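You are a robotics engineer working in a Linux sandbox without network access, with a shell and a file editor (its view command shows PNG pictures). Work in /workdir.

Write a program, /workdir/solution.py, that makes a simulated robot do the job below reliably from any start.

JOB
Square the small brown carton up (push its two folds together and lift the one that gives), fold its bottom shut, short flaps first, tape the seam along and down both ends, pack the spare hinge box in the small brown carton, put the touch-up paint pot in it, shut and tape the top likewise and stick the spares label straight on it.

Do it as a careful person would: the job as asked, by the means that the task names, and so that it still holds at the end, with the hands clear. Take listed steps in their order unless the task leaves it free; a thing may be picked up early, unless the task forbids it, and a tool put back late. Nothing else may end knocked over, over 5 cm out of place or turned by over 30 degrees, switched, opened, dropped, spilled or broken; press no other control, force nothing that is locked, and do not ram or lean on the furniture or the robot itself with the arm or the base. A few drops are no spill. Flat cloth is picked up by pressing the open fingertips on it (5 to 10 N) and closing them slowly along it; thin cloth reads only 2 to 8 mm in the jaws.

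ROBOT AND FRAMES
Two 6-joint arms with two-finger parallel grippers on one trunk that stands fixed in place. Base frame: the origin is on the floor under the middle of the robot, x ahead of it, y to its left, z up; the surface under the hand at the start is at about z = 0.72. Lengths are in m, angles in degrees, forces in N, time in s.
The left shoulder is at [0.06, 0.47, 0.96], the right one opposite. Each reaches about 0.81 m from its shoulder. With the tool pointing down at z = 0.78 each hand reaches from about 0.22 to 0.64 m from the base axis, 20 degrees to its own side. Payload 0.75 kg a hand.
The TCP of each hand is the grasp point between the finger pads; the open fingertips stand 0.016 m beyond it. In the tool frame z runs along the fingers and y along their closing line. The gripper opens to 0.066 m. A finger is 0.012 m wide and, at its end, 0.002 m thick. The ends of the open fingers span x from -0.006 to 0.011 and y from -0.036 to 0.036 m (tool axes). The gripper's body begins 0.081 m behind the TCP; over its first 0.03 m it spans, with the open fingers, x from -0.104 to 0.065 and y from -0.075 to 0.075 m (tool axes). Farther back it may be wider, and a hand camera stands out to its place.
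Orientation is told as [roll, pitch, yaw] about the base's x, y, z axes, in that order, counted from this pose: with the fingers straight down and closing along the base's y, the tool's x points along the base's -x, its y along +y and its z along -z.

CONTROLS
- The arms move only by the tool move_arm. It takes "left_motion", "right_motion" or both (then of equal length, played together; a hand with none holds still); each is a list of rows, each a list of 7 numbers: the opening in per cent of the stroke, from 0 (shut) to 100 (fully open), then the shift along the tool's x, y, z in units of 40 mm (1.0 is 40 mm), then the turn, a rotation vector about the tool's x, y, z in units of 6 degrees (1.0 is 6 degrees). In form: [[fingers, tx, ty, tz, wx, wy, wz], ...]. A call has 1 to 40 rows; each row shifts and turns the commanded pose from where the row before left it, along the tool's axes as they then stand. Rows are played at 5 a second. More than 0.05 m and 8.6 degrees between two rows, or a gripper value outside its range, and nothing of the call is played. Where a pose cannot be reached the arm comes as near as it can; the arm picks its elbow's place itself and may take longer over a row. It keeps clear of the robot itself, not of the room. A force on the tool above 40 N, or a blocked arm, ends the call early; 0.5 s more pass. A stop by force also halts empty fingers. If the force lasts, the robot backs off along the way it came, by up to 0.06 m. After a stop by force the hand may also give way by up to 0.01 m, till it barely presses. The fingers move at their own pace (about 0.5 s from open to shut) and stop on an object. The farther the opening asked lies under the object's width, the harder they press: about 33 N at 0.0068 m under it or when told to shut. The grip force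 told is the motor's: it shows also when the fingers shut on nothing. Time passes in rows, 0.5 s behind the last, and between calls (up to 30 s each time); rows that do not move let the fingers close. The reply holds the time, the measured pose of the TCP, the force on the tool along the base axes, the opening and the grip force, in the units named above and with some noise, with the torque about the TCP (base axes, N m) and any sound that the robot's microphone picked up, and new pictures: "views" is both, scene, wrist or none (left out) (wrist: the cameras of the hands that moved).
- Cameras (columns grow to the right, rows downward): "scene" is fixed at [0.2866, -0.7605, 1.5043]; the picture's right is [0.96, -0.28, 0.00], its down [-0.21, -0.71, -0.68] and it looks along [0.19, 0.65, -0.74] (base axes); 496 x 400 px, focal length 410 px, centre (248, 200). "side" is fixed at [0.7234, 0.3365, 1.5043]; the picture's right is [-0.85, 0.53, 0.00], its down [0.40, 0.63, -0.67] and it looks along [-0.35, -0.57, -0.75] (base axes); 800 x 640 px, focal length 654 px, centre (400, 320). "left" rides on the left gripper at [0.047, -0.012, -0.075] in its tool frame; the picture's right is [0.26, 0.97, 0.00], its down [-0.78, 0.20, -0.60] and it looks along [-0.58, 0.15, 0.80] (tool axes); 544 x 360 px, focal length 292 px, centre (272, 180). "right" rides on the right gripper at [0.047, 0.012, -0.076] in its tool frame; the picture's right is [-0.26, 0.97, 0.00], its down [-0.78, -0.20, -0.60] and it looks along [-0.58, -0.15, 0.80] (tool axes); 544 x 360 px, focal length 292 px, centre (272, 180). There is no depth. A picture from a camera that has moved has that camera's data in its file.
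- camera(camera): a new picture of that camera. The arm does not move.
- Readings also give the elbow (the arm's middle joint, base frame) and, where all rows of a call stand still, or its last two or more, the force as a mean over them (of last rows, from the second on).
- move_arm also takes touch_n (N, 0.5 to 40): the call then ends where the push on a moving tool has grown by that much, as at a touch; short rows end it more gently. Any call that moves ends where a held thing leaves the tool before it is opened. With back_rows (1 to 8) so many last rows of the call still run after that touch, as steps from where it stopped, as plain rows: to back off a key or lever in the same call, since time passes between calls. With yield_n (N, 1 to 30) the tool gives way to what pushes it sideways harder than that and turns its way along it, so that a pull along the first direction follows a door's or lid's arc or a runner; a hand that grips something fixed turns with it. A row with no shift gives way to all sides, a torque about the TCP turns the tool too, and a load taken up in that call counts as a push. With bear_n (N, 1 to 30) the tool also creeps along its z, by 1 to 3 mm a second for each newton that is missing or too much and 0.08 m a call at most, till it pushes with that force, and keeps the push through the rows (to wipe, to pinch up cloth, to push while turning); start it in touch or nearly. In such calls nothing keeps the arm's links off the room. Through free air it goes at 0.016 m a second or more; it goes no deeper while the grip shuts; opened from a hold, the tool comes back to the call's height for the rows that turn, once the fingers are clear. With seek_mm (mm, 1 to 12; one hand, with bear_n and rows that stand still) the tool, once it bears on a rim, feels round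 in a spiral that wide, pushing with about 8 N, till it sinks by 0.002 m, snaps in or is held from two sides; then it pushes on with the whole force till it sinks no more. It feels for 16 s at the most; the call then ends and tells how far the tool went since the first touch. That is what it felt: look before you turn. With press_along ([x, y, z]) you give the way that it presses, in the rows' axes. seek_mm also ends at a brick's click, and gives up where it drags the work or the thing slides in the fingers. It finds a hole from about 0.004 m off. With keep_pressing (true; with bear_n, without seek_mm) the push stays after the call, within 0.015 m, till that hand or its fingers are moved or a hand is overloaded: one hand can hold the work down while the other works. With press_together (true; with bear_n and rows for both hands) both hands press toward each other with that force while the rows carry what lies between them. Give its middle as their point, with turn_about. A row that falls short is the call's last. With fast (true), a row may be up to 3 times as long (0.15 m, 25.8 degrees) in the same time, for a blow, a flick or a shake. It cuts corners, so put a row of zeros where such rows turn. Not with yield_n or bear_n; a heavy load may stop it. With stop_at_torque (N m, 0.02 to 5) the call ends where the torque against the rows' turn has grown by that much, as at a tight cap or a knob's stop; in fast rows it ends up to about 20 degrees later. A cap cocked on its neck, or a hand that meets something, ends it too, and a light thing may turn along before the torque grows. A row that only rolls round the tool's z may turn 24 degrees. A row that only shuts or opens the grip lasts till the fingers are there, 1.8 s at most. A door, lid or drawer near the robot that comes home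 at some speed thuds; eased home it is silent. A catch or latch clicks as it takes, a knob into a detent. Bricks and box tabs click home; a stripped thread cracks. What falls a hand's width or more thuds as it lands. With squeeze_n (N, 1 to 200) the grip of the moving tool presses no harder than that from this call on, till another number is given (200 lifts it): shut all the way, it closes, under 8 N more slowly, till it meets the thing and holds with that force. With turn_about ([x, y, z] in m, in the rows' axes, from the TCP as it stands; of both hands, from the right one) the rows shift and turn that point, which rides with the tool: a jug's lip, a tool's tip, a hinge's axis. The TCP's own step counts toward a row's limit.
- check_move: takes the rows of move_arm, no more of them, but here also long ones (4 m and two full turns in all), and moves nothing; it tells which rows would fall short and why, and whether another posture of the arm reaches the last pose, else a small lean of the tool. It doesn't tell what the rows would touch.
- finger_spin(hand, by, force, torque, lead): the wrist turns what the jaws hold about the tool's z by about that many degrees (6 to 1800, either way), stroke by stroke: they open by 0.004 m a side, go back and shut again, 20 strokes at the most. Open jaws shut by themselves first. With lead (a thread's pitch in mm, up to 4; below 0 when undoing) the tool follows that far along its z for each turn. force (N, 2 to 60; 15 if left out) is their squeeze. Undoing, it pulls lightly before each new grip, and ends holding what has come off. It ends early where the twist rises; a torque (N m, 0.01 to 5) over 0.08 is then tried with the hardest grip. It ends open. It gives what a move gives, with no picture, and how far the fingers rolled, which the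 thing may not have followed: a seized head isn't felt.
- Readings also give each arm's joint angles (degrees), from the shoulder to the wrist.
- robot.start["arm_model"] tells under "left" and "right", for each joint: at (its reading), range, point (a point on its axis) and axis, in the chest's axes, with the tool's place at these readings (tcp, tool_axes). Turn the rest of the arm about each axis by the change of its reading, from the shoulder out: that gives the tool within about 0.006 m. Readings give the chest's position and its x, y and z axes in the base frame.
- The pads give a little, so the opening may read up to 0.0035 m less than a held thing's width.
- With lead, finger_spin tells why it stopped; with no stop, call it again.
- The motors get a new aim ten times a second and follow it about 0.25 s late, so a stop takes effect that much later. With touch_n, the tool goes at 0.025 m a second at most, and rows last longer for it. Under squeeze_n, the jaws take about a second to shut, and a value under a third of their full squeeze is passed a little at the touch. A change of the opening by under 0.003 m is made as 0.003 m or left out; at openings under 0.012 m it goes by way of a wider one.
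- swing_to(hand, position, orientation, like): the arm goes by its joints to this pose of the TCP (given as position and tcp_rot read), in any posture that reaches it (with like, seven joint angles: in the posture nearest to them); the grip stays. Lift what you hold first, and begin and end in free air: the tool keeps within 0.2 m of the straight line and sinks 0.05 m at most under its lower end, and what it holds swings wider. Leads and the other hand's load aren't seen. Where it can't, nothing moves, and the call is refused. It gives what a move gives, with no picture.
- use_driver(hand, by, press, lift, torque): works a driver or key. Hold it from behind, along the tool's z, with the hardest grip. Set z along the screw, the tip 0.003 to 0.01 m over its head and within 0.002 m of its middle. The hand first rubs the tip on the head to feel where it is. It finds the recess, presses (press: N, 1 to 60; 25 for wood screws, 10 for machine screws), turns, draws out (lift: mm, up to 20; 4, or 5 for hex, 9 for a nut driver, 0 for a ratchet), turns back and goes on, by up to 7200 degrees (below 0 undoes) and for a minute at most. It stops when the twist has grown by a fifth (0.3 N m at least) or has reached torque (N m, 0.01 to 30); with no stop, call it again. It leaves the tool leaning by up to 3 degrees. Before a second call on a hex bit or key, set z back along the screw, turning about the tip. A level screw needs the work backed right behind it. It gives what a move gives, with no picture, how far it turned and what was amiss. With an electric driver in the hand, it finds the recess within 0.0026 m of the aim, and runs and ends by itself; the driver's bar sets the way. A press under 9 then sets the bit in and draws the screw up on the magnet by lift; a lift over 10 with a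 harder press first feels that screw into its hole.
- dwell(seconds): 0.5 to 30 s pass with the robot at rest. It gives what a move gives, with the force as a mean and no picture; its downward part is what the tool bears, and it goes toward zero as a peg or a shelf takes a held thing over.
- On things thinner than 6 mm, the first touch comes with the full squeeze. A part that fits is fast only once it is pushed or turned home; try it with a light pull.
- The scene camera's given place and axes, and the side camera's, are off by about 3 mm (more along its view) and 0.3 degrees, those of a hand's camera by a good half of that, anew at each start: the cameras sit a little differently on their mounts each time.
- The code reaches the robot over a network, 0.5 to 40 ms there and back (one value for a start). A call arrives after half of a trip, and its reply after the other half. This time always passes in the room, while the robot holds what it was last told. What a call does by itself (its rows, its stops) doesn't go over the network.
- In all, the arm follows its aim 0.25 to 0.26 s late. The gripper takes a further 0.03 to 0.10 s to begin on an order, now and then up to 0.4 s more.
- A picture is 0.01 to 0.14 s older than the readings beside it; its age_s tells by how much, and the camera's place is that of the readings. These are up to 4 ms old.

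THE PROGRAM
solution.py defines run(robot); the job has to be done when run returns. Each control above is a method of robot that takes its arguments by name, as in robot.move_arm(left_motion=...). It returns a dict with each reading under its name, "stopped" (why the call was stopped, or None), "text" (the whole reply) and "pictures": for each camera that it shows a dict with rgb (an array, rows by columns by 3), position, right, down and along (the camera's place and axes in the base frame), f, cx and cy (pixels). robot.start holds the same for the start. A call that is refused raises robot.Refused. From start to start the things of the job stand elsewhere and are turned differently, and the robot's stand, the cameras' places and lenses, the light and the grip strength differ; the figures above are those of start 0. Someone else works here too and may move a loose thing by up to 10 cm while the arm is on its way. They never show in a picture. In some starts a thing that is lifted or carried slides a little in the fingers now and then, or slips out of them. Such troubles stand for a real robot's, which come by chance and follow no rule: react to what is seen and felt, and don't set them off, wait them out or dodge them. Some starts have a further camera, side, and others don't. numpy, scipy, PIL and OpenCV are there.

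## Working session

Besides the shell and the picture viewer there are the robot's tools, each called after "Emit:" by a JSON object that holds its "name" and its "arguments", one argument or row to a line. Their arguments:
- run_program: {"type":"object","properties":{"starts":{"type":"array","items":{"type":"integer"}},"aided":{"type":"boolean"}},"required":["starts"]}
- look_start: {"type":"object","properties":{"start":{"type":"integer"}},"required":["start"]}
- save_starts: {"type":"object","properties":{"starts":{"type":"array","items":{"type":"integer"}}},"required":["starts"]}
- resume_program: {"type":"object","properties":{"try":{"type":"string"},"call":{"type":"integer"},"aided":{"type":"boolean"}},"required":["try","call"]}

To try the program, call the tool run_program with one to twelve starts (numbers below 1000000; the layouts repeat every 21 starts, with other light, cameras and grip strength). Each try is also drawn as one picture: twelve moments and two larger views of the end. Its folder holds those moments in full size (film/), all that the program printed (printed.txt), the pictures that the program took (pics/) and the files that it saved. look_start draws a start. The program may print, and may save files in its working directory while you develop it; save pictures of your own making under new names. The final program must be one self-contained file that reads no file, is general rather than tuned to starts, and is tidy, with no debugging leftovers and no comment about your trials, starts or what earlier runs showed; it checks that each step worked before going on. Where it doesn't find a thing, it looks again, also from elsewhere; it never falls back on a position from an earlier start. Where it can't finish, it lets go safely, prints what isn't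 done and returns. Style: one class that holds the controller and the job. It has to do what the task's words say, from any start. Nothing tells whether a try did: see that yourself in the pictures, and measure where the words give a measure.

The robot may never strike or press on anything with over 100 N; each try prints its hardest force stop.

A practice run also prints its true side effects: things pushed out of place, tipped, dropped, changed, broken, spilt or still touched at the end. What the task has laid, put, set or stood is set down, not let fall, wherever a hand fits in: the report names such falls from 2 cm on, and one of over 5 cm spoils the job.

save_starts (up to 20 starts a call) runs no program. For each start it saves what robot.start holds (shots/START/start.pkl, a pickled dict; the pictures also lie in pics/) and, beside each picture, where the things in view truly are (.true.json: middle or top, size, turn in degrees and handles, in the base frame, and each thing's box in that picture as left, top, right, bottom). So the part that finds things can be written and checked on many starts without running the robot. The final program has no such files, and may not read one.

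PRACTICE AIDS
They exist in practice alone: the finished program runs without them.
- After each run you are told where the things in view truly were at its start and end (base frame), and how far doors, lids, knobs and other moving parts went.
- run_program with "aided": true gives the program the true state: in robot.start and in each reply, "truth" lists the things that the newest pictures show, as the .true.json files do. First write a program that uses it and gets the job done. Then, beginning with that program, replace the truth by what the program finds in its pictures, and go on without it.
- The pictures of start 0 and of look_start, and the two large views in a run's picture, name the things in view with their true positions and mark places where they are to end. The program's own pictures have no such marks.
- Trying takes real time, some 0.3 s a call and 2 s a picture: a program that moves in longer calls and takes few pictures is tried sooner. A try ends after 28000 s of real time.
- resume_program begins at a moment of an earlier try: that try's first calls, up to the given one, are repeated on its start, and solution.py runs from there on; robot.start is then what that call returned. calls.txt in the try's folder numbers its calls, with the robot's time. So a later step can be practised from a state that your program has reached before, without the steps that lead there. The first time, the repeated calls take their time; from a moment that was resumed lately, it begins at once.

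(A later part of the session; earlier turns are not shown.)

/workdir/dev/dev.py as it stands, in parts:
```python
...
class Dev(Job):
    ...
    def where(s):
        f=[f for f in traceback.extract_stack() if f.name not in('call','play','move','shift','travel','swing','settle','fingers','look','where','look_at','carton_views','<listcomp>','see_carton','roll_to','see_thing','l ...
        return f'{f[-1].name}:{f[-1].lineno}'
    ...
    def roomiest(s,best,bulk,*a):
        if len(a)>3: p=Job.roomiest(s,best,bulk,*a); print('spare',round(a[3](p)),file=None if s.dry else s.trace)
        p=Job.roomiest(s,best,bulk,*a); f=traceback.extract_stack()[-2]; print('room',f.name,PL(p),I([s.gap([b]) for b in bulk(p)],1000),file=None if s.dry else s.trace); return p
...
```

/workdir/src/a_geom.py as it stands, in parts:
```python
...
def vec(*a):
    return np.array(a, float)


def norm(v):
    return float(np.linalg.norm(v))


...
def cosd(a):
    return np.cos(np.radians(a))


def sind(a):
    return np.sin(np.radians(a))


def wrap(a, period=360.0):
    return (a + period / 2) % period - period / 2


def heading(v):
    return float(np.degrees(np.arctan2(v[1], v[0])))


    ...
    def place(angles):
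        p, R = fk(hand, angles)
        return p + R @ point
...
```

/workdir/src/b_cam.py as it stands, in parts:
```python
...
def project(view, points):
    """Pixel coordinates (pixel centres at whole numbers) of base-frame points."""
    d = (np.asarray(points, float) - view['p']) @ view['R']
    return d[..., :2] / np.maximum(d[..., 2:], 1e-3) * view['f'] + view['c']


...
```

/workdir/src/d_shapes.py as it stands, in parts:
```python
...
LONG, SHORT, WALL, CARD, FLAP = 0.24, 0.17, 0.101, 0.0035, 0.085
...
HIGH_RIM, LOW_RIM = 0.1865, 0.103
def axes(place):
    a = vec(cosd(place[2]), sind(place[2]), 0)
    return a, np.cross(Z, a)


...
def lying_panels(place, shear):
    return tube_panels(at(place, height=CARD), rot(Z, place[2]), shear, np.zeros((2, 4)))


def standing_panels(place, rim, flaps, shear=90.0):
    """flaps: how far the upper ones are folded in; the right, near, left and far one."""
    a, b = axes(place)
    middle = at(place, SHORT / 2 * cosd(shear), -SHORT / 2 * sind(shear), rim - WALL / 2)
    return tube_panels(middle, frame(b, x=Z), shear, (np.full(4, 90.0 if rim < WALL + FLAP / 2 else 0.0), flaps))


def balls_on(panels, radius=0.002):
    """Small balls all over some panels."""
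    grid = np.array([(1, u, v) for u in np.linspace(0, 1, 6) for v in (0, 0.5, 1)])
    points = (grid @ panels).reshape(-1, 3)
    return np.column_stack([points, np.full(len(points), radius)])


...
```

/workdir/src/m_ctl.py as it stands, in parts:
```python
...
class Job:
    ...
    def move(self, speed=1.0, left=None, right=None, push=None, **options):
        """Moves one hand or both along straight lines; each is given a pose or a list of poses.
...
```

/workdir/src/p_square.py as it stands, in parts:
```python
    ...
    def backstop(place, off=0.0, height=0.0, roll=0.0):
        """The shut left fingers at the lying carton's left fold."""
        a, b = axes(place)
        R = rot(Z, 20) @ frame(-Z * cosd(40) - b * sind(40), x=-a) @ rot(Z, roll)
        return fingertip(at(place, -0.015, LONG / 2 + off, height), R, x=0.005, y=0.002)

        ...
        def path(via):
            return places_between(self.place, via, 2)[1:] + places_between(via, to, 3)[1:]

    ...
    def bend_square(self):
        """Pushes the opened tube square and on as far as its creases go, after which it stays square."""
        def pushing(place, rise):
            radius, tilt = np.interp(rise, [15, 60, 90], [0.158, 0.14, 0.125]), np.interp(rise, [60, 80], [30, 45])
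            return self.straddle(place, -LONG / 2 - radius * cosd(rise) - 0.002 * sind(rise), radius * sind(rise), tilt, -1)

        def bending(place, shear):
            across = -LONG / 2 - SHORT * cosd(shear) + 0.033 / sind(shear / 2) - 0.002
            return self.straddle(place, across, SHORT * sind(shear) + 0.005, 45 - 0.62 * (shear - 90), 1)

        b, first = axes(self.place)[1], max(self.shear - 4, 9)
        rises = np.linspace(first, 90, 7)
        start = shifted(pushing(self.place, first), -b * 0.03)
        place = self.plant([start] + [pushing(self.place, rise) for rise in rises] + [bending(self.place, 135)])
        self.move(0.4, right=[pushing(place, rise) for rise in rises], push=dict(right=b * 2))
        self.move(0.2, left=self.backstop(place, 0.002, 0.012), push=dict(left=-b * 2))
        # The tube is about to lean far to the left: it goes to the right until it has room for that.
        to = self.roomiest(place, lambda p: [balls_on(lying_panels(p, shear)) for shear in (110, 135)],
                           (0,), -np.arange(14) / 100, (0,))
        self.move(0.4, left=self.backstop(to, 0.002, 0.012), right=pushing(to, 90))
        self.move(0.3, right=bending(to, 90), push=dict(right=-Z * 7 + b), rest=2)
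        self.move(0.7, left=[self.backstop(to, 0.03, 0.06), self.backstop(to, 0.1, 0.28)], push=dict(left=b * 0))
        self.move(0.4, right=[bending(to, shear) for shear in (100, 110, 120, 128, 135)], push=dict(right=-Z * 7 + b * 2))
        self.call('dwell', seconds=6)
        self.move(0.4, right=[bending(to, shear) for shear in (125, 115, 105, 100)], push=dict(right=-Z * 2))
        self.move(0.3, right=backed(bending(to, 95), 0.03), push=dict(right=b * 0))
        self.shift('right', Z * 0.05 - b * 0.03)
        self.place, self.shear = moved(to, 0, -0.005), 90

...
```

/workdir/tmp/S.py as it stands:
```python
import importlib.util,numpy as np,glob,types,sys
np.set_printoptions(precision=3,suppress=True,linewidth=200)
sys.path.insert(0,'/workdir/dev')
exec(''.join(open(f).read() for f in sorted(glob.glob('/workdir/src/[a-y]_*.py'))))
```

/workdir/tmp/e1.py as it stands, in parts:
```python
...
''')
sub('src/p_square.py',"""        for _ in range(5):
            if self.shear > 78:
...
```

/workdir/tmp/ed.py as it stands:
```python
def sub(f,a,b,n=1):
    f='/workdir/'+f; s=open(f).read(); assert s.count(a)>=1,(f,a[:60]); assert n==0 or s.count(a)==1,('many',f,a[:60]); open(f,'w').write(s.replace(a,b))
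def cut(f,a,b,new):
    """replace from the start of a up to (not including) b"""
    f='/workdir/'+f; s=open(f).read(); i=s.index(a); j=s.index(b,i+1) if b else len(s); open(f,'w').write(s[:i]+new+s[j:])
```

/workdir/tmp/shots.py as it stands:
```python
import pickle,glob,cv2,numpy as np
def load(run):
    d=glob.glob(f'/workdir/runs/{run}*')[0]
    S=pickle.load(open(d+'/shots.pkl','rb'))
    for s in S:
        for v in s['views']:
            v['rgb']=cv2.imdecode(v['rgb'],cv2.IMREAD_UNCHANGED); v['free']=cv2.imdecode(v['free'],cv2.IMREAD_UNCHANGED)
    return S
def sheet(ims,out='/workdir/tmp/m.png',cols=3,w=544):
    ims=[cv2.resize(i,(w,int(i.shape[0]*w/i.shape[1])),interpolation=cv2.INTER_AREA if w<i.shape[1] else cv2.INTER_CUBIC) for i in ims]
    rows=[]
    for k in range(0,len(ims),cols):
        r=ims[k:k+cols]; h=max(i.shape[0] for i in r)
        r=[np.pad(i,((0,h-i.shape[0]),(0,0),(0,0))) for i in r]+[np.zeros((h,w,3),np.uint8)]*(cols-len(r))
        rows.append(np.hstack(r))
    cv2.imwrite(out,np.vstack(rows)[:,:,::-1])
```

```bash
cd /workdir; grep -v "joints allow" runs/073_start0/trace.txt | awk -F'[# ]' '$2>=293 && $2<=308' | cut -c1-200; echo; grep -v "joints allow" runs/073_start5/trace.txt | awk -F'[# ]' '($2>=39 && $2<=58)||($2>=104 && $2<=121)' | cut -c1-200
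```

```text
#294 pack:1475 C[350 -172 772] -168 t90 w88  R[1 -2 1][6 -1 -4] [330 -88 12][1 0 1 0]
#296 pack:1475 C[350 -172 772] -168 t90 w88  R[0 -1 1][6 0 -6] [330 -88 12][1 0 1 0]
#298 pack:1478 C[350 -172 772] -168 t90 w88  R[0 -1 -2][-4 1 4] [330 -88 12][1 0 1 0]
#299 pack:1479 C[350 -172 772] -168 t90 w88  R[-1 0 -2][0 -1 -4] [330 -88 12][1 0 1 0]
#300 pack:1479 C[350 -172 772] -168 t90 w88  R[3 2 3][4 -1 -5] [330 -88 12][1 0 1 0]
#301 pack:1479 C[350 -172 772] -168 t90 w88  R[1 0 1][1 -1 2] [330 -88 12][1 0 1 0]
#302 pack:1480 C[350 -172 772] -168 t90 w88  R[-1 1 1][-2 -1 2] [330 -88 12][1 0 1 0]
#304 pack:1490 C[350 -172 772] -168 t90 w88  R[-3 0 -4][1 -1 1] [330 -88 12][1 0 1 0] at[16 -372 -84] inhand[77 -1 85] t0
#305 pack:1492 C[350 -172 772] -168 t90 w88  R[2 1 7][1 -2 -4] [330 -88 12][1 0 1 0] at[16 -372 -84] inhand[202 -77 41] t0
#307 pack:1492 C[350 -172 772] -168 t90 w88  R[-2 0 0][-5 -10 -3] [330 -88 12][1 0 1 0] at[16 -372 -84] inhand[-322 18 297] t0
#308 pack:1494 C[350 -172 772] -168 t90 w88  R[-1 2 0][-6 -10 -2] [330 -88 12][1 0 1 0] at[16 -372 -84] inhand[-322 18 300] t0

#39 plant:972 C[337 -46 722] -89 t0 w2  R[-1 1 -1][2 0 3] 
#40 plant:972 C[337 -46 722] -89 t0 w2 L[-3 0 -3][1 -2 1]  
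#41 plant:974 C[337 -46 722] -89 t0 w2 L[-1 1 -2][-4 4 5] R[-4 1 0][-3 -2 4] 
#42 plant:975 C[337 -46 722] -89 t0 w2 L[-1 -1 -2][-1 1 -3] R[1 2 -1][-5 0 4] 
#43 plant:975 C[337 -46 722] -89 t0 w2 L[1 -1 2][1 0 -5] R[2 -1 -2][4 0 -6] 
#44 plant:975 C[337 -46 722] -89 t0 w2 L[3 -1 3][-1 1 0] R[1 -2 2][5 1 -7] 
#45 plant:976 C[337 -46 722] -89 t0 w2 L[1 1 2][-5 8 11] R[-2 -2 2][-6 -5 12] 
#46 stay:673 C[337 -46 722] -89 t0 w2 L[0 0 0][1 -2 5]  
#47 crack:998 C[337 -46 722] -89 t0 w2  R[1 -2 2][6 1 -7] 
#48 crack:999 C[338 -38 722] -89 t0 w2  R[0 3 4][-6 -4 4] 
#49 crack:998 C[338 -38 722] -90 t0 w2  R[-1 0 0][1 0 3] 
#50 crack:999 C[338 -38 722] -89 t0 w2  R[-1 2 0][-5 -4 4] 
#51 crack:998 C[338 -38 722] -89 t0 w2  R[-1 -1 2][2 1 -7] 
#52 crack:999 C[338 -38 722] -89 t0 w2  R[-1 2 4][-4 -3 1] 
#53 crack:998 C[338 -38 722] -89 t0 w2  R[-2 -1 2][0 1 2] 
#54 crack:999 C[338 -38 722] -89 t0 w2  R[-3 2 1][-5 -5 4] 
#55 crack:1005 C[339 -37 722] -89 t0 w2 L[1 0 0][0 9 6] R[-2 3 1][-6 -10 5] 
#56 crack:1007 C[341 -34 745] -88 t11 w2  R[6 -9 4][-1 -17 -4] 
#57 crack:1014 C[339 -36 722] -89 t0 w2 L[1 1 0][2 -2 7] R[-4 -1 -1][0 0 2] 
#58 crack:1015 C[339 -36 722] -89 t0 w2  R[2 -1 2][-2 0 -4] 
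#104 plant:972 C[349 -46 722] -90 t0 w15  R[-2 0 -1][2 0 4] 
#105 plant:972 C[349 -46 722] -90 t0 w15 L[1 1 -5][0 0 2]  
#106 plant:974 C[349 -46 722] -90 t0 w15 L[0 0 -1][-4 4 5] R[-3 -1 1][2 -1 4] 
#107 plant:975 C[349 -46 722] -90 t0 w15  R[-1 -1 -2][-2 0 3] 
#108 plant:975 C[349 -46 722] -90 t0 w15  R[0 -1 -2][1 0 -5] 
#109 plant:975 C[349 -46 722] -90 t0 w15  R[2 1 3][1 0 -5] 
#110 plant:976 C[349 -46 722] -90 t0 w15 L[1 -1 2][-9 12 17] R[1 2 1][-3 -1 4] 
#111 stay:673 C[349 -46 722] -90 t0 w15 L[0 0 0][-3 2 10]  
#112 bend_square:1033 C[353 -41 723] -88 t0 w90  R[8 -4 4][-8 -16 9] 
#113 bend_square:1034 C[354 -35 726] -89 t2 w91 L[1 7 -6][5 0 -10]  
#114 bend_square:1038 C[355 -96 728] -91 t3 w92 L[6 6 -2][-3 12 4] R[5 0 6][7 -2 -2] 
#115 bend_square:1039 C[353 -98 728] -90 t3 w92  R[2 -1 4][7 0 6] 
#116 bend_square:1040 C[349 -33 727] -90 t2 w57 L[2 2 0][1 0 -5]  
#117 bend_square:1041 C[353 125 734] -92 t6 w29  R[-5 3 -5][-6 -8 0] 
#119 bend_square:1043 C[353 125 722] -92 t0 w32  R[-1 2 3][7 5 -3] 
#120 bend_square:1044 C[353 125 722] -92 t0 w32  R[2 4 4][7 4 -3] 
#121 bend_square:1045 C[353 125 722] -92 t0 w32  R[3 5 5][-1 1 -5] 
```

```bash
cd /workdir && for r in 073_start7 073_start11 073_start0 072_start10; do echo $r; grep  "bend_square" runs/$r/trace.txt | head -9 | cut -c1-200; done
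```

```text
073_start7
#71 bend_square:1033 C[336 -60 723] -87 t1 w90  R[6 -5 5][-8 -15 12] 
#72 bend_square:1034 C[338 -59 724] -87 t1 w91 L[0 5 -8][4 0 -13]  
room bend_square [334 -160 2] [17 17]
#73 bend_square:1038 C[337 -157 727] -89 t2 w91 L[3 6 -3][-1 13 5] R[3 -3 6][6 -4 2] 
#74 bend_square:1039 C[337 -158 727] -89 t2 w91  R[2 -3 3][6 -2 6] 
#75 bend_square:1040 C[334 -156 722] -88 t0 w88 L[0 -2 1][0 -1 -6]  
#76 bend_square:1041 C[335 -166 722] -88 t0 w135  R[1 -1 1][-6 -8 14] 
#78 bend_square:1043 C[332 -172 722] -87 t0 w105  R[-1 -2 0][6 2 -3] 
#79 bend_square:1044 C[332 -172 722] -87 t0 w92  R[-2 -1 1][7 2 -4] 
073_start11
#69 bend_square:1033 C[362 -69 723] -92 t1 w91  R[11 -9 4][-10 -20 17] 
#70 bend_square:1034 C[363 -69 724] -92 t1 w93 L[2 7 -10][6 1 -11]  
room bend_square [356 -142 -4] [35 21]
#71 bend_square:1038 C[365 -138 726] -96 t2 w90 L[13 10 -5][-3 14 5] R[7 -2 6][4 -4 2] 
#72 bend_square:1039 C[362 -141 726] -96 t2 w90  R[3 -4 4][6 -2 8] 
#73 bend_square:1040 C[356 -137 722] -94 t0 w86 L[0 -2 -1][0 -1 -6]  
#74 bend_square:1041 C[355 -147 722] -94 t0 w135  R[0 2 1][-7 -8 11] 
#76 bend_square:1043 C[352 -153 722] -94 t0 w104  R[0 0 0][7 4 -4] 
#77 bend_square:1044 C[352 -153 722] -94 t0 w92  R[1 1 3][6 2 -3] 
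073_start0
#69 bend_square:1033 C[345 -94 723] -88 t1 w90  R[8 -7 7][-10 -20 21] 
#70 bend_square:1034 C[347 -94 724] -88 t1 w92 L[2 7 -10][4 0 -12]  
room bend_square [339 -182 0] [26 21]
#71 bend_square:1038 C[349 -175 725] -91 t2 w90 L[10 12 -6][-2 12 5] R[5 0 8][5 -3 8] 
#72 bend_square:1039 C[348 -176 725] -91 t2 w90  R[4 -1 6][3 -1 12] 
#73 bend_square:1040 C[344 -174 722] -89 t0 w87 L[-1 -2 0][0 0 -5]  
#74 bend_square:1041 C[342 -185 722] -89 t0 w135  R[0 1 5][-7 -9 16] 
#76 bend_square:1043 C[338 -192 722] -89 t0 w105  R[-1 1 2][5 3 -1] 
#77 bend_square:1044 C[338 -192 722] -89 t0 w92  R[-2 0 2][7 2 -3] 
072_start10
#74 bend_square:1014 C[341 -37 723] -87 t0 w90  R[6 -5 6][-10 -15 12] 
#75 bend_square:1015 C[343 -36 723] -87 t1 w90 L[-1 7 -10][1 5 -10]  
room bend_square [338 -38 2] [21 21]
#76 bend_square:1019 C[343 -36 724] -87 t1 w90 L[-1 7 -10][1 4 -11] R[7 -3 6][-7 -10 8] 
#77 bend_square:1020 C[343 -36 722] -87 t0 w89  R[7 -3 3][1 -4 6] 
#78 bend_square:1021 C[342 -36 722] -87 t0 w89 L[-1 0 -2][1 -1 -5]  
#79 bend_square:1022 C[337 -42 722] -87 t0 w135  R[-2 0 3][-6 -11 14] 
#81 bend_square:1024 C[332 -53 722] -87 t0 w107  R[-1 0 -1][7 5 -3] 
#82 bend_square:1025 C[332 -53 722] -87 t0 w94  R[-1 1 1][7 6 -4] 
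```

```bash
cd /workdir && ls runs/073_start5/film runs/073_start5/pics | head -30; sed -n 110,119p runs/073_start5/calls.txt
```

```text
runs/073_start5/film:
00_0s.png
01_11s.png
02_34s.png
03_50s.png
04_69s.png
05_90s.png
06_99s.png
07_117s.png
08_140s.png
09_159s.png
10_189s.png
11_208s.png

runs/073_start5/pics:
000_left.json
000_left.png
000_right.json
000_right.png
000_scene.json
000_scene.png
000_side.json
000_side.png
002_left.json
002_left.png
003_right.json
003_right.png
006_left.json
006_left.png
007_right.json
110 172.4 s move_arm
111 173.5 s move_arm
112 178.7 s move_arm
113 179.8 s move_arm
114 181.3 s move_arm
115 182.4 s move_arm
116 185.8 s move_arm
117 188.9 s move_arm
118 195.4 s dwell
119 198.2 s move_arm
```

```bash
cd /workdir && cat > tmp/e2.py <<'E'
import sys; sys.path.insert(0,'/workdir/tmp')
from ed import *
f='src/p_square.py'
cut(f,"        self.move(0.2, left=self.backstop(place, 0.002, 0.012), push=dict(left=-b * 2))","        self.move(0.4, right=[bending(to, shear) for shear in (100,",'''        self.move(0.3, right=bending(place, 90), push=dict(right=-Z * 7 + b), rest=2)
        self.move(0.15, left=[self.backstop(place, 0.007, 0.003), self.backstop(place, 0.02, 0.025)], push=dict(left=b * 0))
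        # The tube is about to lean far to the left: it goes to the right until it has room for that.
        to = self.roomiest(place, lambda p: [balls_on(lying_panels(p, shear)) for shear in (110, 135)],
                           (0,), -np.arange(14) / 100, (0,))
        if to[1] < place[1]:
            self.move(0.2, left=self.backstop(place, 0.003, 0.025), push=dict(left=-b * 3), rest=1)
            self.move(push=dict(right=-Z * 2 + b * 2), rest=1)
            self.move(0.4, left=self.backstop(to, 0.003, 0.025), right=bending(to, 90))
            self.move(push=dict(right=-Z * 7 + b), rest=3)
        self.move(0.7, left=[self.backstop(to, 0.03, 0.04), self.backstop(to, 0.1, 0.28)], push=dict(left=b * 0))
''')
E
python3 tmp/e2.py
cat > tmp/v1.py <<'E'
import sys; sys.path.insert(0,'tmp')
from shots import *
ims=[]
for r in ('073_start7','073_start11'):
    S=load(r)
    g=[s for s in S if s['kind']=='gun held']; ims+=[g[1]['views'][0]['rgb']]
    g=[s for s in S if s['kind']=='gun']; ims+=[g[1]['views'][0]['rgb'],g[0]['views'][0]['rgb']]
    g=[s for s in S if s['kind']=='label held']; ims+=[v['rgb'] for v in g[0]['views']]
sheet(ims,cols=3,w=544)
E
python3 tmp/v1.py
```

```text
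(no output)
```

View /workdir/tmp/m.png

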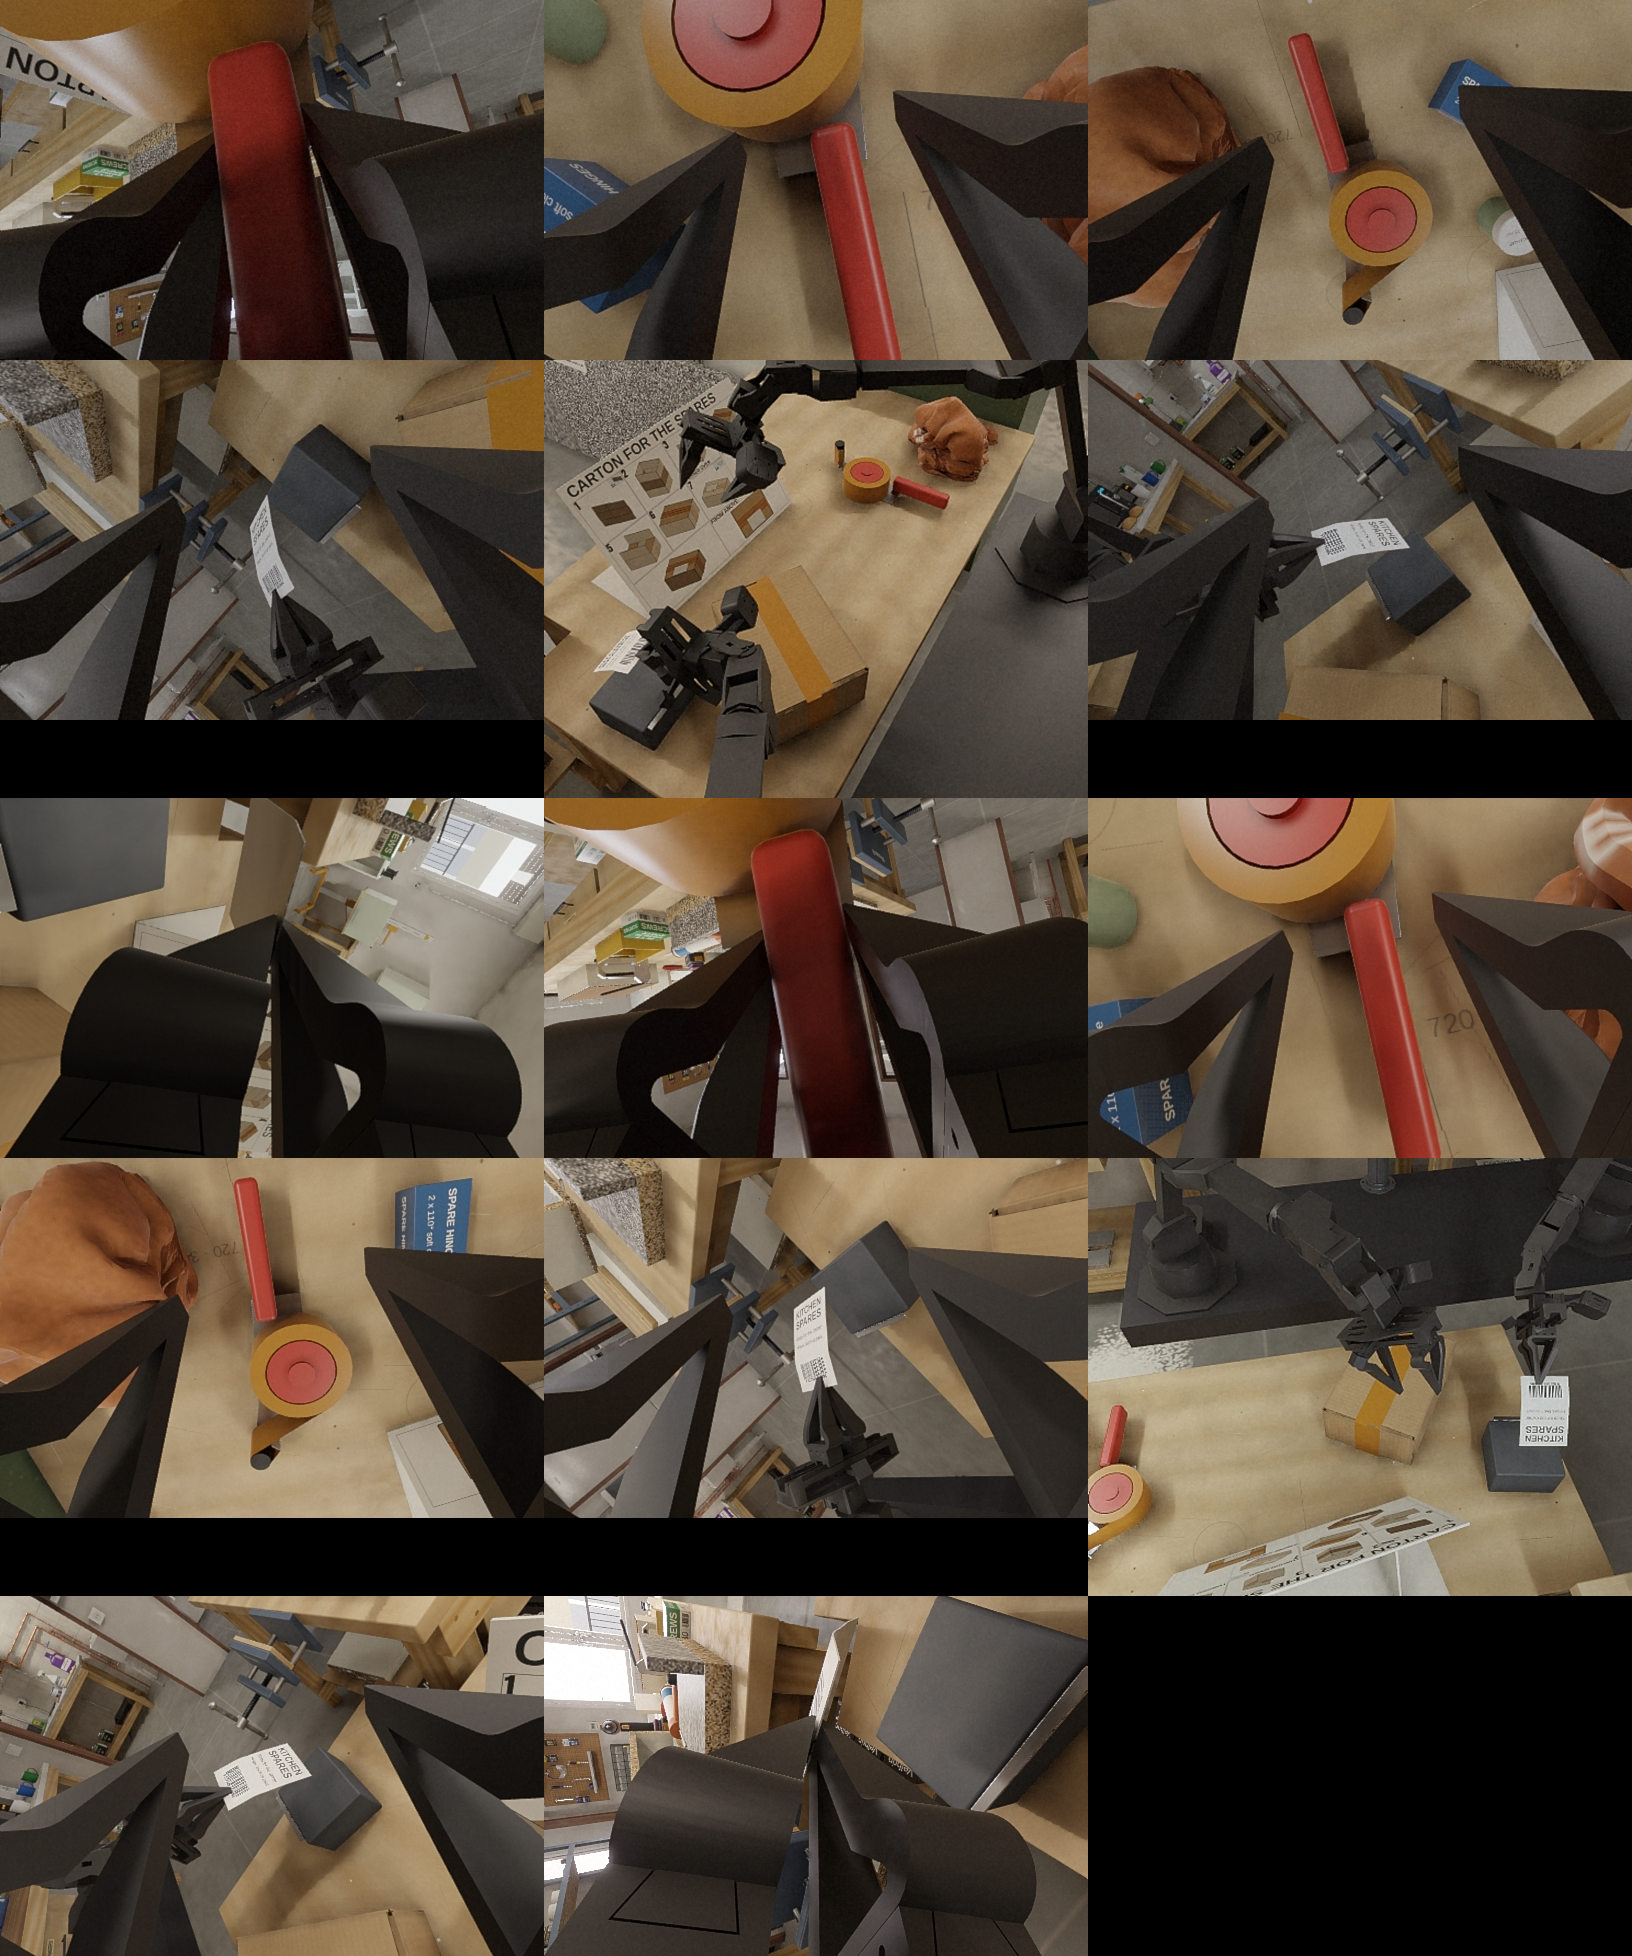

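```bash
cd /workdir && cat > src/e_fit.py <<'E'


# ------------------------------------------------------------------ fitting shapes to pictures

# A shape is (edges, panels): the segments that show as edges, and the parallelograms that may hide them.
TURNS = 12
CHANNELS = np.array([(1 / 3, 1 / 3, 1 / 3), (1.5, -1.5, 0), (0, 1, -1)], np.float32)


def edge_maps(view, level):
    """For each direction, how much more like a straight edge each pixel is than its surroundings.
    The picture is halved level times."""
    if ('edges', level) not in view:
        rgb, free = view['rgb'].astype(np.float32), cv2.erode(view['free'], np.ones((5, 5)))
        for _ in range(level):
            rgb, free = cv2.pyrDown(rgb), free[::2, ::2]
        smooth = cv2.GaussianBlur(cv2.transform(np.log(rgb + 20), CHANNELS), (0, 0), 0.6)
        gx, gy = cv2.Sobel(smooth, -1, 1, 0), cv2.Sobel(smooth, -1, 0, 1)
        v, u = np.mgrid[-5:6, -5:6]
        maps = []
        for k in range(TURNS):
            c, s = float(cosd(180 * k / TURNS)), float(sind(180 * k / TURNS))
            streak = np.exp(-((u * c + v * s) / 3.8) ** 2 - ((v * c - u * s) / 0.8) ** 2)
            across = cv2.filter2D(gy * c - gx * s, -1, streak / streak.sum())
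            maps.append(cv2.GaussianBlur(cv2.transform(across * across, np.ones((1, 3))), (0, 0), 0.8))
        strongest = np.max(maps, axis=0)
        scale = cv2.dilate(strongest, np.ones((5, 5))) + 8 * np.percentile(strongest[free > 0], 30) + 1e-4
        maps = [(m / scale) ** 1.5 for m in maps]
        maps = np.array([(m - cv2.blur(m, (15, 15))) * free * 127 for m in maps]).astype(np.int8)
        view['edges', level] = np.pad(maps, ((0, 0), (1, 1), (1, 1))), np.pad(free, 1)
    return view['edges', level]


def pieces(edges, length):
    """The edges cut into pieces: their middles, and their spans from end to end."""
    spans = edges[:, 1] - edges[:, 0]
    counts = np.maximum(np.round(np.linalg.norm(spans, axis=1) / length), 1).astype(int)
    which = np.repeat(np.arange(len(edges)), counts)
    share = (np.arange(len(which)) - (np.cumsum(counts) - counts)[which] + 0.5) / counts[which]
    return edges[which, 0] + spans[which] * share[:, None], spans[which] / counts[which, None]


def in_sight(eye, points, panels):
    """Which points no panel hides from an eye."""
    normals = np.cross(panels[:, 1], panels[:, 2])
    normals /= np.linalg.norm(normals, axis=1, keepdims=True)
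    own_axes = np.linalg.inv(np.stack([panels[:, 1], panels[:, 2], normals], axis=1))
    start, ends = (eye - panels[:, :1]) @ own_axes, (points - panels[:, :1]) @ own_axes
    behind = (start[..., 2] * ends[..., 2] < 0) & (np.abs(ends[..., 2]) > 0.0025)
    hits = start + (ends - start) * (start[..., 2] / np.where(behind, start[..., 2] - ends[..., 2], 1))[..., None]
    return ~(behind & (np.abs(hits[..., :2] - 0.5).max(-1) < 0.5)).any(0)


def support(views, shape, shifts, blur):
    """How well the pictures show a shape's edges, within about blur metres, at each of some shifts;
    and how much of the edges is in view there."""
    edges, panels = shape
    middles, spans = pieces(edges, np.ptp(edges, axis=(0, 1)).max() / 22)
    scores, amounts = np.zeros(len(shifts)), np.zeros(len(shifts))
    for view in views:
        seen = in_sight(view['p'], middles, panels) & ((middles - view['p']) @ view['R'][:, 2] > 0.03)
        if not seen.any():
            continue
        points = middles[seen]
        runs = project(view, points + spans[seen] / 2) - project(view, points - spans[seen] / 2)
        turns = np.round(np.arctan2(runs[:, 1], runs[:, 0]) / np.pi * TURNS).astype(int) % TURNS
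        weights = np.minimum(np.hypot(*runs.T), 10).astype(np.float32)
        level = int(np.clip(np.round(np.log2(view['f'] * blur / norm(points.mean(0) - view['p']) / 2.4)), 0, 3))
        maps, free = edge_maps(view, level)
        d = np.float32((points - view['p']) @ view['R']) + np.float32(shifts @ view['R'])[:, None]
        zoom = np.float32(view['f'] / 2 ** level) / np.maximum(d[..., 2], 0.01)
        u, v = (np.clip(d[..., k] * zoom + np.float32(view['c'][k] / 2 ** level + 1.5), 0, free.shape[1 - k] - 1)
                .astype(np.int32) for k in (0, 1))
        scores += maps[turns, v, u] @ weights / 127
        amounts += free[v, u] @ weights
    return scores, amounts


def fit(views, shape_of, guess, spans, steps, plane=(X, Y)):
    """The numbers within guess +- spans at which a shape fits the pictures best, and how well: 1 is perfect.
    The first two numbers shift the shape along the plane's axes."""
    def scan(centre, spans, steps):
        ranges = [np.arange(-round(span / step), round(span / step) + 1) * step for span, step in zip(spans, steps)]
        shifts, found = np.array(list(itertools.product(*ranges[:2]))), []
        for rest in itertools.product(*ranges[2:]):
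            scores, amounts = support(views, shape_of(centre + (0, 0, *rest)), shifts @ np.array(plane), steps[0])
            k = scores.argmax()
            found.append((scores[k], centre + (*shifts[k], *rest), scores[k] / (amounts[k] + 100)))
        return sorted(found, key=lambda one: -one[0])

    def refined(one, fractions):
        for fraction in fractions:
            one = scan(one[1], steps * fraction * (2, 2, *[1] * (len(steps) - 2)), steps * fraction)[0]
        return one

    steps, starts = np.array(steps, float), []
    for one in scan(np.array(guess, float), spans, steps):
        if len(starts) < 3 and all((np.abs(one[1] - other[1]) > 1.5 * steps).any() for other in starts):
            starts.append(one)
    best = max((refined(one, (1 / 2, 1 / 3)) for one in starts), key=lambda one: one[0])
    return refined(best, (1 / 4, 1 / 8, 1 / 8))[1:]


def rims(panels):
    """The four edges of each panel: the one at its corner and first side, the opposite one, and the two others."""
    corners = np.array([(1, 0, 0), (1, 1, 0), (1, 0, 1), (1, 1, 1)]) @ panels
    return corners[:, [(0, 1), (2, 3), (0, 2), (1, 3)]]


def carton_shape(panels):
    """Each wall's crease, each flap's free edges, and the creases of the flaps that are folded."""
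    edges = rims(panels).reshape(4, 3, 4, 2, 3)
    walls, flaps = panels[::3], panels.reshape(4, 3, 3, 3)[:, 1:]
    folded = np.abs(np.einsum('ki,kfi->kf', walls[:, 2], flaps[:, :, 2])) < WALL * FLAP * cosd(20)
    return np.vstack([edges[:, 0, 2], edges[:, 1:, 1:].reshape(-1, 2, 3), edges[:, 1:, 0][folded]]), panels


def flap_fold(views, place, rim, flaps, shear, k):
    """How far the standing carton's upper flap k is folded in, and how well its edges show."""
    def trial(fold, blur):
        panels = standing_panels(place, rim, np.where(np.arange(4) == k, fold, flaps), shear)
        scores, amounts = support(views, (rims(panels[[3 * k + 2]])[0, 1:], panels), np.zeros((1, 3)), blur)
        return scores[0], fold, scores[0] / (amounts[0] + 100)
    rough = max(trial(fold, 0.005) for fold in range(-21, 140 if k % 2 else 100, 3))[1]
    return max(trial(fold, 0.002) for fold in range(rough - 3, rough + 4))[1:]
E
cat > tmp/P.py <<'E'
exec(open('/workdir/tmp/S.py').read())
import time,pickle,os
sys.path.insert(0,'/workdir/tmp')
from shots import load,sheet
NAMES=dict(box='spare hinge box',pot='touch-up paint pot',gun='red tape gun',feeder='spares label',leaflet='carton leaflet')
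def I(v,k=1): return '['+' '.join(str(int(round(x*k))) for x in v)+']'
def PL(p): return I((p[0]*1000,p[1]*1000,*p[2:]))
def true_carton(T):
    C=T['C']; shear=T['C left wall']['now']
    if C['tilt']<30 or C['tilt']>150: return dict(lying=True,place=vec(*C['centre'][:2],wrap(C['yaw']+90)),shear=shear)
    g=lambda k:vec(*T['C '+k]['centre']); l,r=g('left wall'),g('right wall'); m=(l+r)/2
    a=(r-l)*vec(1,1,0); sign=1 if a[0]-a[1]>0 else -1; a=a*sign
    up='bottom' if g('back bottom flap')[2]>g('back top flap')[2] else 'top'
    side=lambda k:(g('back wall')-m)@np.cross(Z,a)>0
    order=['back' if not side(0) else 'front','left' if sign>0 else 'right','back' if side(0) else 'front','right' if sign>0 else 'left']
    return dict(lying=False,place=vec(*m[:2],heading(a)),shear=shear,rim=HIGH_RIM if m[2]>.82 else LOW_RIM,flaps=vec(*[T[f'C {k} {up} flap']['now'] for k in order]))
def draw(v,shapes,zoom=1):
    im=cv2.resize(v['rgb'],None,fx=zoom,fy=zoom,interpolation=cv2.INTER_CUBIC)
    for sh,col in zip(shapes,[(0,255,0),(255,0,255),(0,255,255),(255,255,0),(255,0,0),(0,0,255)]*3):
        m,s=pieces(sh[0],.006); k=in_sight(v['p'],m,sh[1])&((m-v['p'])@v['R'][:,2]>.02)
        for u in (project(v,m[k])+.5)*zoom-.5:
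            if abs(u).max()<5000: cv2.circle(im,tuple(np.int32(np.round(u))),1 if zoom>1 else 0,col,-1)
    return im
E
cat > tmp/t1.py <<'E'
exec(open('/workdir/tmp/P.py').read())
for run in sys.argv[1:]:
  S=load(run); print(run)
  for i,s in enumerate(S):
    if s['kind']!='carton': continue
    st,t,V=s['state'],true_carton(s['T']),s['views']; t0=time.time()
    if st['lying']:
        x,q=fit(V,lambda x:carton_shape(lying_panels(x[:3],x[3])),(*st['place'],st['shear'] if st['shear']>80 else 12),(.042,.042,9,12),(.006,.006,3,3))
        print(i,'L',PL(t['place']),round(t['shear']),'err',PL(x-(*t['place'],t['shear'])),round(q,2),round(time.time()-t0,1))
    else:
        x,q=fit(V,lambda x:carton_shape(standing_panels(x[:3],st['rim'],st['flaps'],x[3])),(*st['place'],90),(.042,.042,15,4),(.006,.006,3,4))
        F=[flap_fold(V,x[:3],st['rim'],st['flaps'],x[3],k) for k in range(4)]
        print(i,'S',PL(t['place']),round(t['shear']),'err',PL(x[:3]-t['place']),round(x[3]),round(q,2),I(t['flaps']),I([f[0] for f in F]),I([f[1] for f in F],100),round(time.time()-t0,1))
    for v in V:
        for k in [k for k in v if k[0]=='edges']: del v[k]
E
python3 tmp/t1.py 072_start10
```

```text
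072_start10
1 L [335 -56 2] 2 err [-3 4 0 1] 0.28 0.5
2 L [338 -46 2] 14 err [-3 -2 0 0] 0.26 0.5
3 L [332 -53 3] 91 err [-3 0 0 -1] 0.25 0.6
4 S [352 -69 -90] 89 err [-1 2 1] 92 0.2 [0 0 0 0] [0 115 0 0] [11 9 32 25] 0.7
5 S [344 -80 -18] 79 err [-2 3 -1] 99 0.21 [1 -1 0 0] [99 0 4 -1] [14 15 10 34] 0.7
6 S [342 -76 -31] 79 err [-8 -5 -5] 96 0.14 [0 -1 0 0] [0 0 -3 1] [7 17 11 26] 0.7
7 S [332 -103 -29] 88 err [-3 -1 0] 92 0.17 [-3 74 0 100] [-1 52 -3 82] [10 7 19 8] 0.7
8 S [334 -99 -28] 88 err [-3 0 0] 92 0.2 [-3 113 1 113] [-3 111 2 131] [19 16 21 14] 0.7
9 S [350 -86 -27] 88 err [-2 -1 1] 93 0.24 [91 108 1 107] [91 -17 2 3] [21 10 23 6] 0.7
10 S [350 -89 -26] 88 err [-2 1 0] 92 0.21 [91 108 91 106] [89 56 90 84] [30 8 24 5] 0.8
15 S [351 -82 -26] 88 err [-3 0 0] 92 0.15 [91 106 91 106] [72 86 76 84] [14 6 15 3] 0.8
17 S [360 -77 -4] 88 err [-3 0 0] 94 0.19 [91 106 91 106] [76 84 76 83] [16 3 20 5] 0.8
18 S [370 -81 -3] 88 err [-3 1 0] 86 0.18 [0 0 1 0] [-1 0 4 1] [25 17 18 23] 0.8
23 S [370 -81 -3] 88 err [-3 2 1] 87 0.19 [0 0 1 0] [0 0 4 1] [21 24 17 25] 0.8
28 S [370 -81 -3] 88 err [-3 0 0] 86 0.19 [0 0 0 0] [0 0 2 0] [24 22 16 24] 0.8
29 S [381 -86 -33] 88 err [-2 2 0] 88 0.19 [0 0 0 0] [1 0 0 0] [18 23 20 29] 0.8
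30 S [383 -91 -33] 88 err [-3 1 0] 88 0.2 [0 103 2 99] [1 27 0 100] [21 11 20 20] 0.8
31 S [399 -80 -32] 88 err [-3 1 0] 88 0.22 [90 103 1 99] [91 -16 3 2] [21 11 24 13] 0.7
32 S [399 -80 -33] 88 err [-1 0 1] 88 0.23 [90 103 91 99] [89 85 90 89] [27 3 28 7] 0.7
37 S [398 -77 -32] 88 err [-4 1 0] 87 0.15 [90 103 91 99] [66 28 75 85] [13 4 16 6] 0.8
42 S [398 -77 -32] 88 err [-2 -1 0] 88 0.18 [90 103 91 99] [26 52 75 87] [12 6 15 9] 0.7
43 S [397 -72 -32] 88 err [-4 1 0] 87 0.15 [90 103 91 99] [-3 30 88 85] [14 4 9 13] 0.7
```

```bash
cd /workdir && cat > tmp/t2.py <<'E'
exec(open('/workdir/tmp/P.py').read())
S=load(sys.argv[1]); ims=[]
for i in map(int,sys.argv[2:]):
    s=S[i]; t=true_carton(s['T'])
    P=lying_panels(t['place'],t['shear']) if t['lying'] else standing_panels(t['place'],t['rim'],t['flaps'],180-t['shear'] if t['rim']>.15 else t['shear'])
    for v in s['views']:
        if v['name']=='scene': continue
        im=draw(v,[carton_shape(P)],2); c=project(v,P[::3,0].mean(0)+Z*.05)*2; x,y=int(np.clip(c[0]-260,0,1088-520)),int(np.clip(c[1]-240,0,720-480))
        ims+=[im[y:y+480,x:x+520]]
sheet(ims,cols=3,w=520)
E
python3 tmp/t2.py 072_start10 7 8 30
```

```text
(no output)
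```

View /workdir/tmp/m.png

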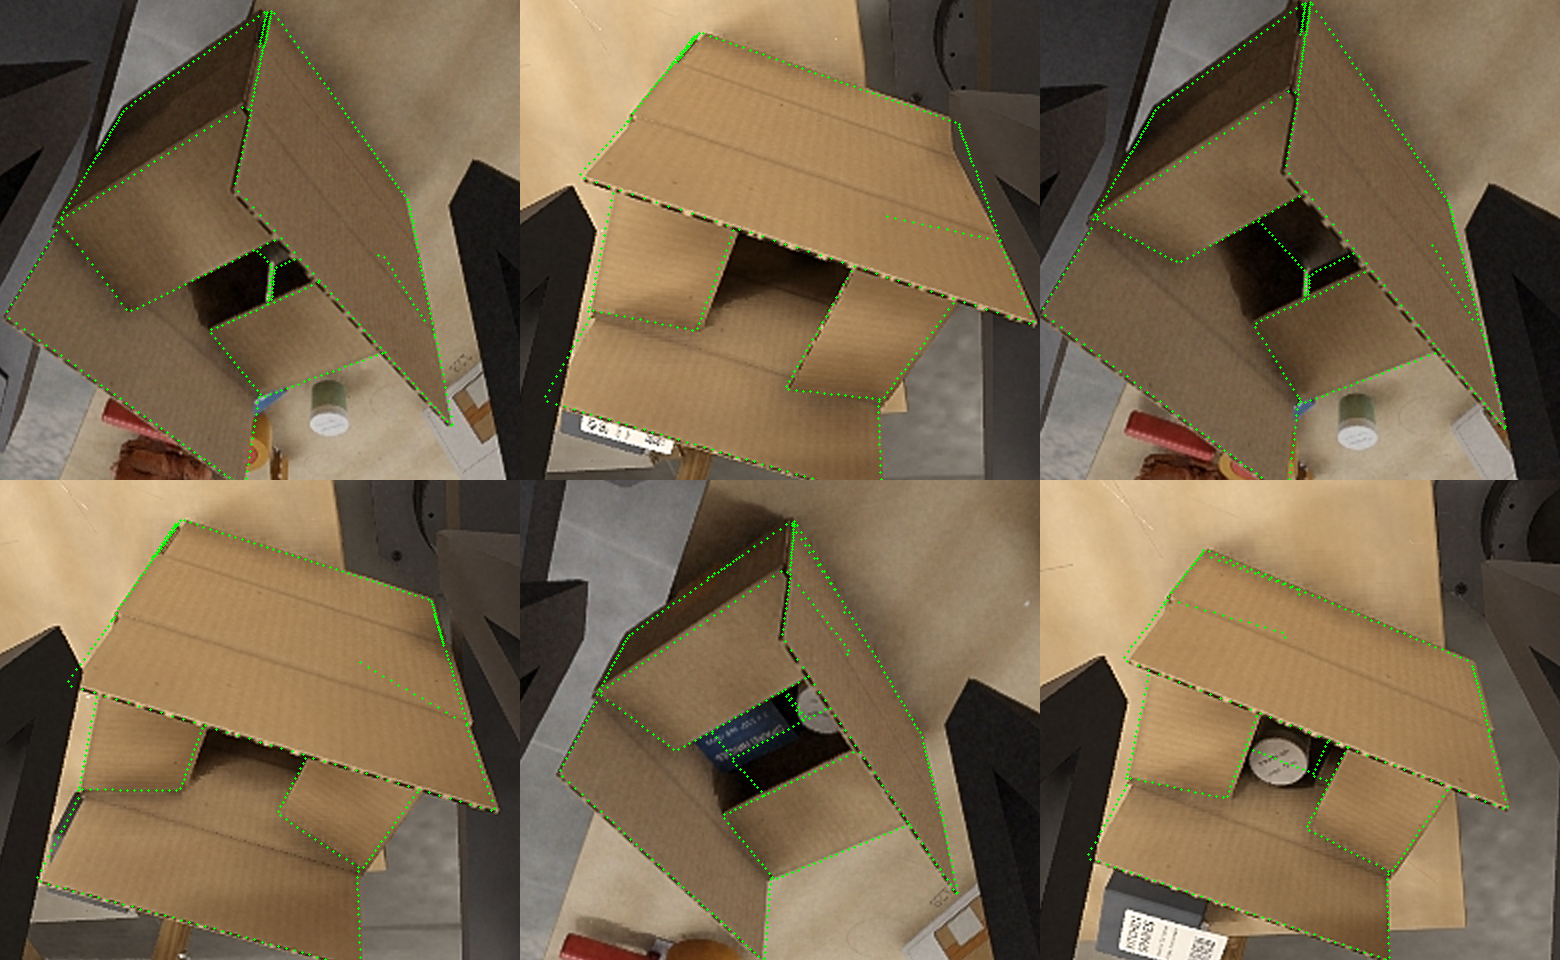

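```bash
cd /workdir && cat > tmp/t3.py <<'E'
exec(open('/workdir/tmp/P.py').read())
src=open('/workdir/src/e_fit.py').read()
D=[s for run in ('072_start10','072_start0','073_start0','073_start7','073_start11') for s in load(run) if s['kind']=='carton']
D=[s for s in D if not s['state']['lying'] and 80<s['state']['flaps'][1] and s['state']['flaps'][0]<45]
D+=[s for run in ('073_start7','073_start11') for s in load(run) if s['kind']=='carton' and not s['state']['lying'] and s['state']['flaps'][1]==0][::2]
def bench(name,*subs):
    t=src.replace('> 0.0025','> 0.0015')
    for a,b in subs: assert a in t,a; t=t.replace(a,b)
    exec(t,globals()); E=[];Q=[];FE=[];FQ=[]
    for s in D:
        st,t,V=s['state'],true_carton(s['T']),s['views']
        x,q=fit(V,lambda x:carton_shape(standing_panels(x[:3],st['rim'],st['flaps'],x[3])),(*st['place'],90),(.036,.036,6,0),(.006,.006,3,4))
        F=np.array([flap_fold(V,x[:3],st['rim'],st['flaps'],x[3],k) for k in range(4)])
        E.append(x[:3]-t['place']); Q.append(q); FE.append(F[:,0]-t['flaps']); FQ.append(F[:,1])
        for v in V:
            for k in [k for k in v if k[0]=='edges']: del v[k]
    E=np.array(E)*(1000,1000,1); FE=np.array(FE)
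    print(name,'rms',np.sqrt((E**2).mean(0)).round(1),'max',np.abs(E).max(0).round(1),'q',np.percentile(Q,[0,50]).round(2),'flaps bad',(np.abs(FE)>8).sum(0),'of',len(D),I(FE[:,1]),I(FE[:,3]),flush=True)
exec(sys.argv[1])
E
python3 tmp/t3.py "bench('base'); bench('p1',('** 1.5','** 1')); bench('p1 s1.2',('** 1.5','** 1'),('(0, 0), 0.8','(0, 0), 1.2'))" & python3 tmp/t3.py "P=('** 1.5','** 1'); bench('tip',P,('[0, 1:], panels','[0, 1:2], panels')); bench('pen',P,('return scores[0], fold','return scores[0]-.1*amounts[0], fold')); bench('tip pen',P,('[0, 1:], panels','[0, 1:2], panels'),('return scores[0], fold','return scores[0]-.1*amounts[0], fold'))"; wait
```

```text
tip rms [2.6 1.7 0.6] max [3.7 3.8 1.1] q [0.16 0.2 ] flaps bad [0 4 0 2] of 15 [-22 -3 -77 -3 -2 -3 -81 -73 -1 -2 4 0 2 0 0] [1 19 2 -1 -68 0 2 2 -1 1 0 1 1 1 1]
base rms [2.6 1.7 0.6] max [3.7 3.8 1.1] q [0.14 0.18] flaps bad [0 4 0 3] of 15 [-10 -2 -76 -2 -127 -3 -3 -2 -67 -2 0 0 2 -1 0] [-18 18 1 -63 -3 0 2 2 -2 1 0 1 1 1 1]
pen rms [2.6 1.7 0.6] max [3.7 3.8 1.1] q [0.16 0.2 ] flaps bad [0 2 0 2] of 15 [-12 -2 -2 -2 -2 -3 -3 -1 -2 -116 4 0 1 -1 0] [1 19 1 -1 11 -1 2 2 -2 0 0 1 1 1 1]
p1 rms [2.6 1.7 0.6] max [3.7 3.8 1.1] q [0.16 0.2 ] flaps bad [0 1 0 2] of 15 [-22 -2 -2 -2 -2 -3 -3 -1 -2 -2 4 0 1 -1 0] [1 16 1 -1 -68 -1 2 2 -2 0 0 1 1 1 1]
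tip pen rms [2.6 1.7 0.6] max [3.7 3.8 1.1] q [0.16 0.2 ] flaps bad [0 2 0 2] of 15 [-22 -3 -2 -3 -2 -3 -3 -2 -1 0 114 0 2 0 0] [1 19 2 0 22 0 2 2 -1 1 0 1 1 1 1]
p1 s1.2 rms [2.6 1.6 0.6] max [3.3 3.3 1.1] q [0.17 0.21] flaps bad [0 0 0 3] of 15 [0 -2 -2 -2 -2 -3 -3 -2 -2 0 4 0 0 -1 0] [1 18 1 -62 -67 -1 2 2 -1 0 0 0 1 1 1]
```

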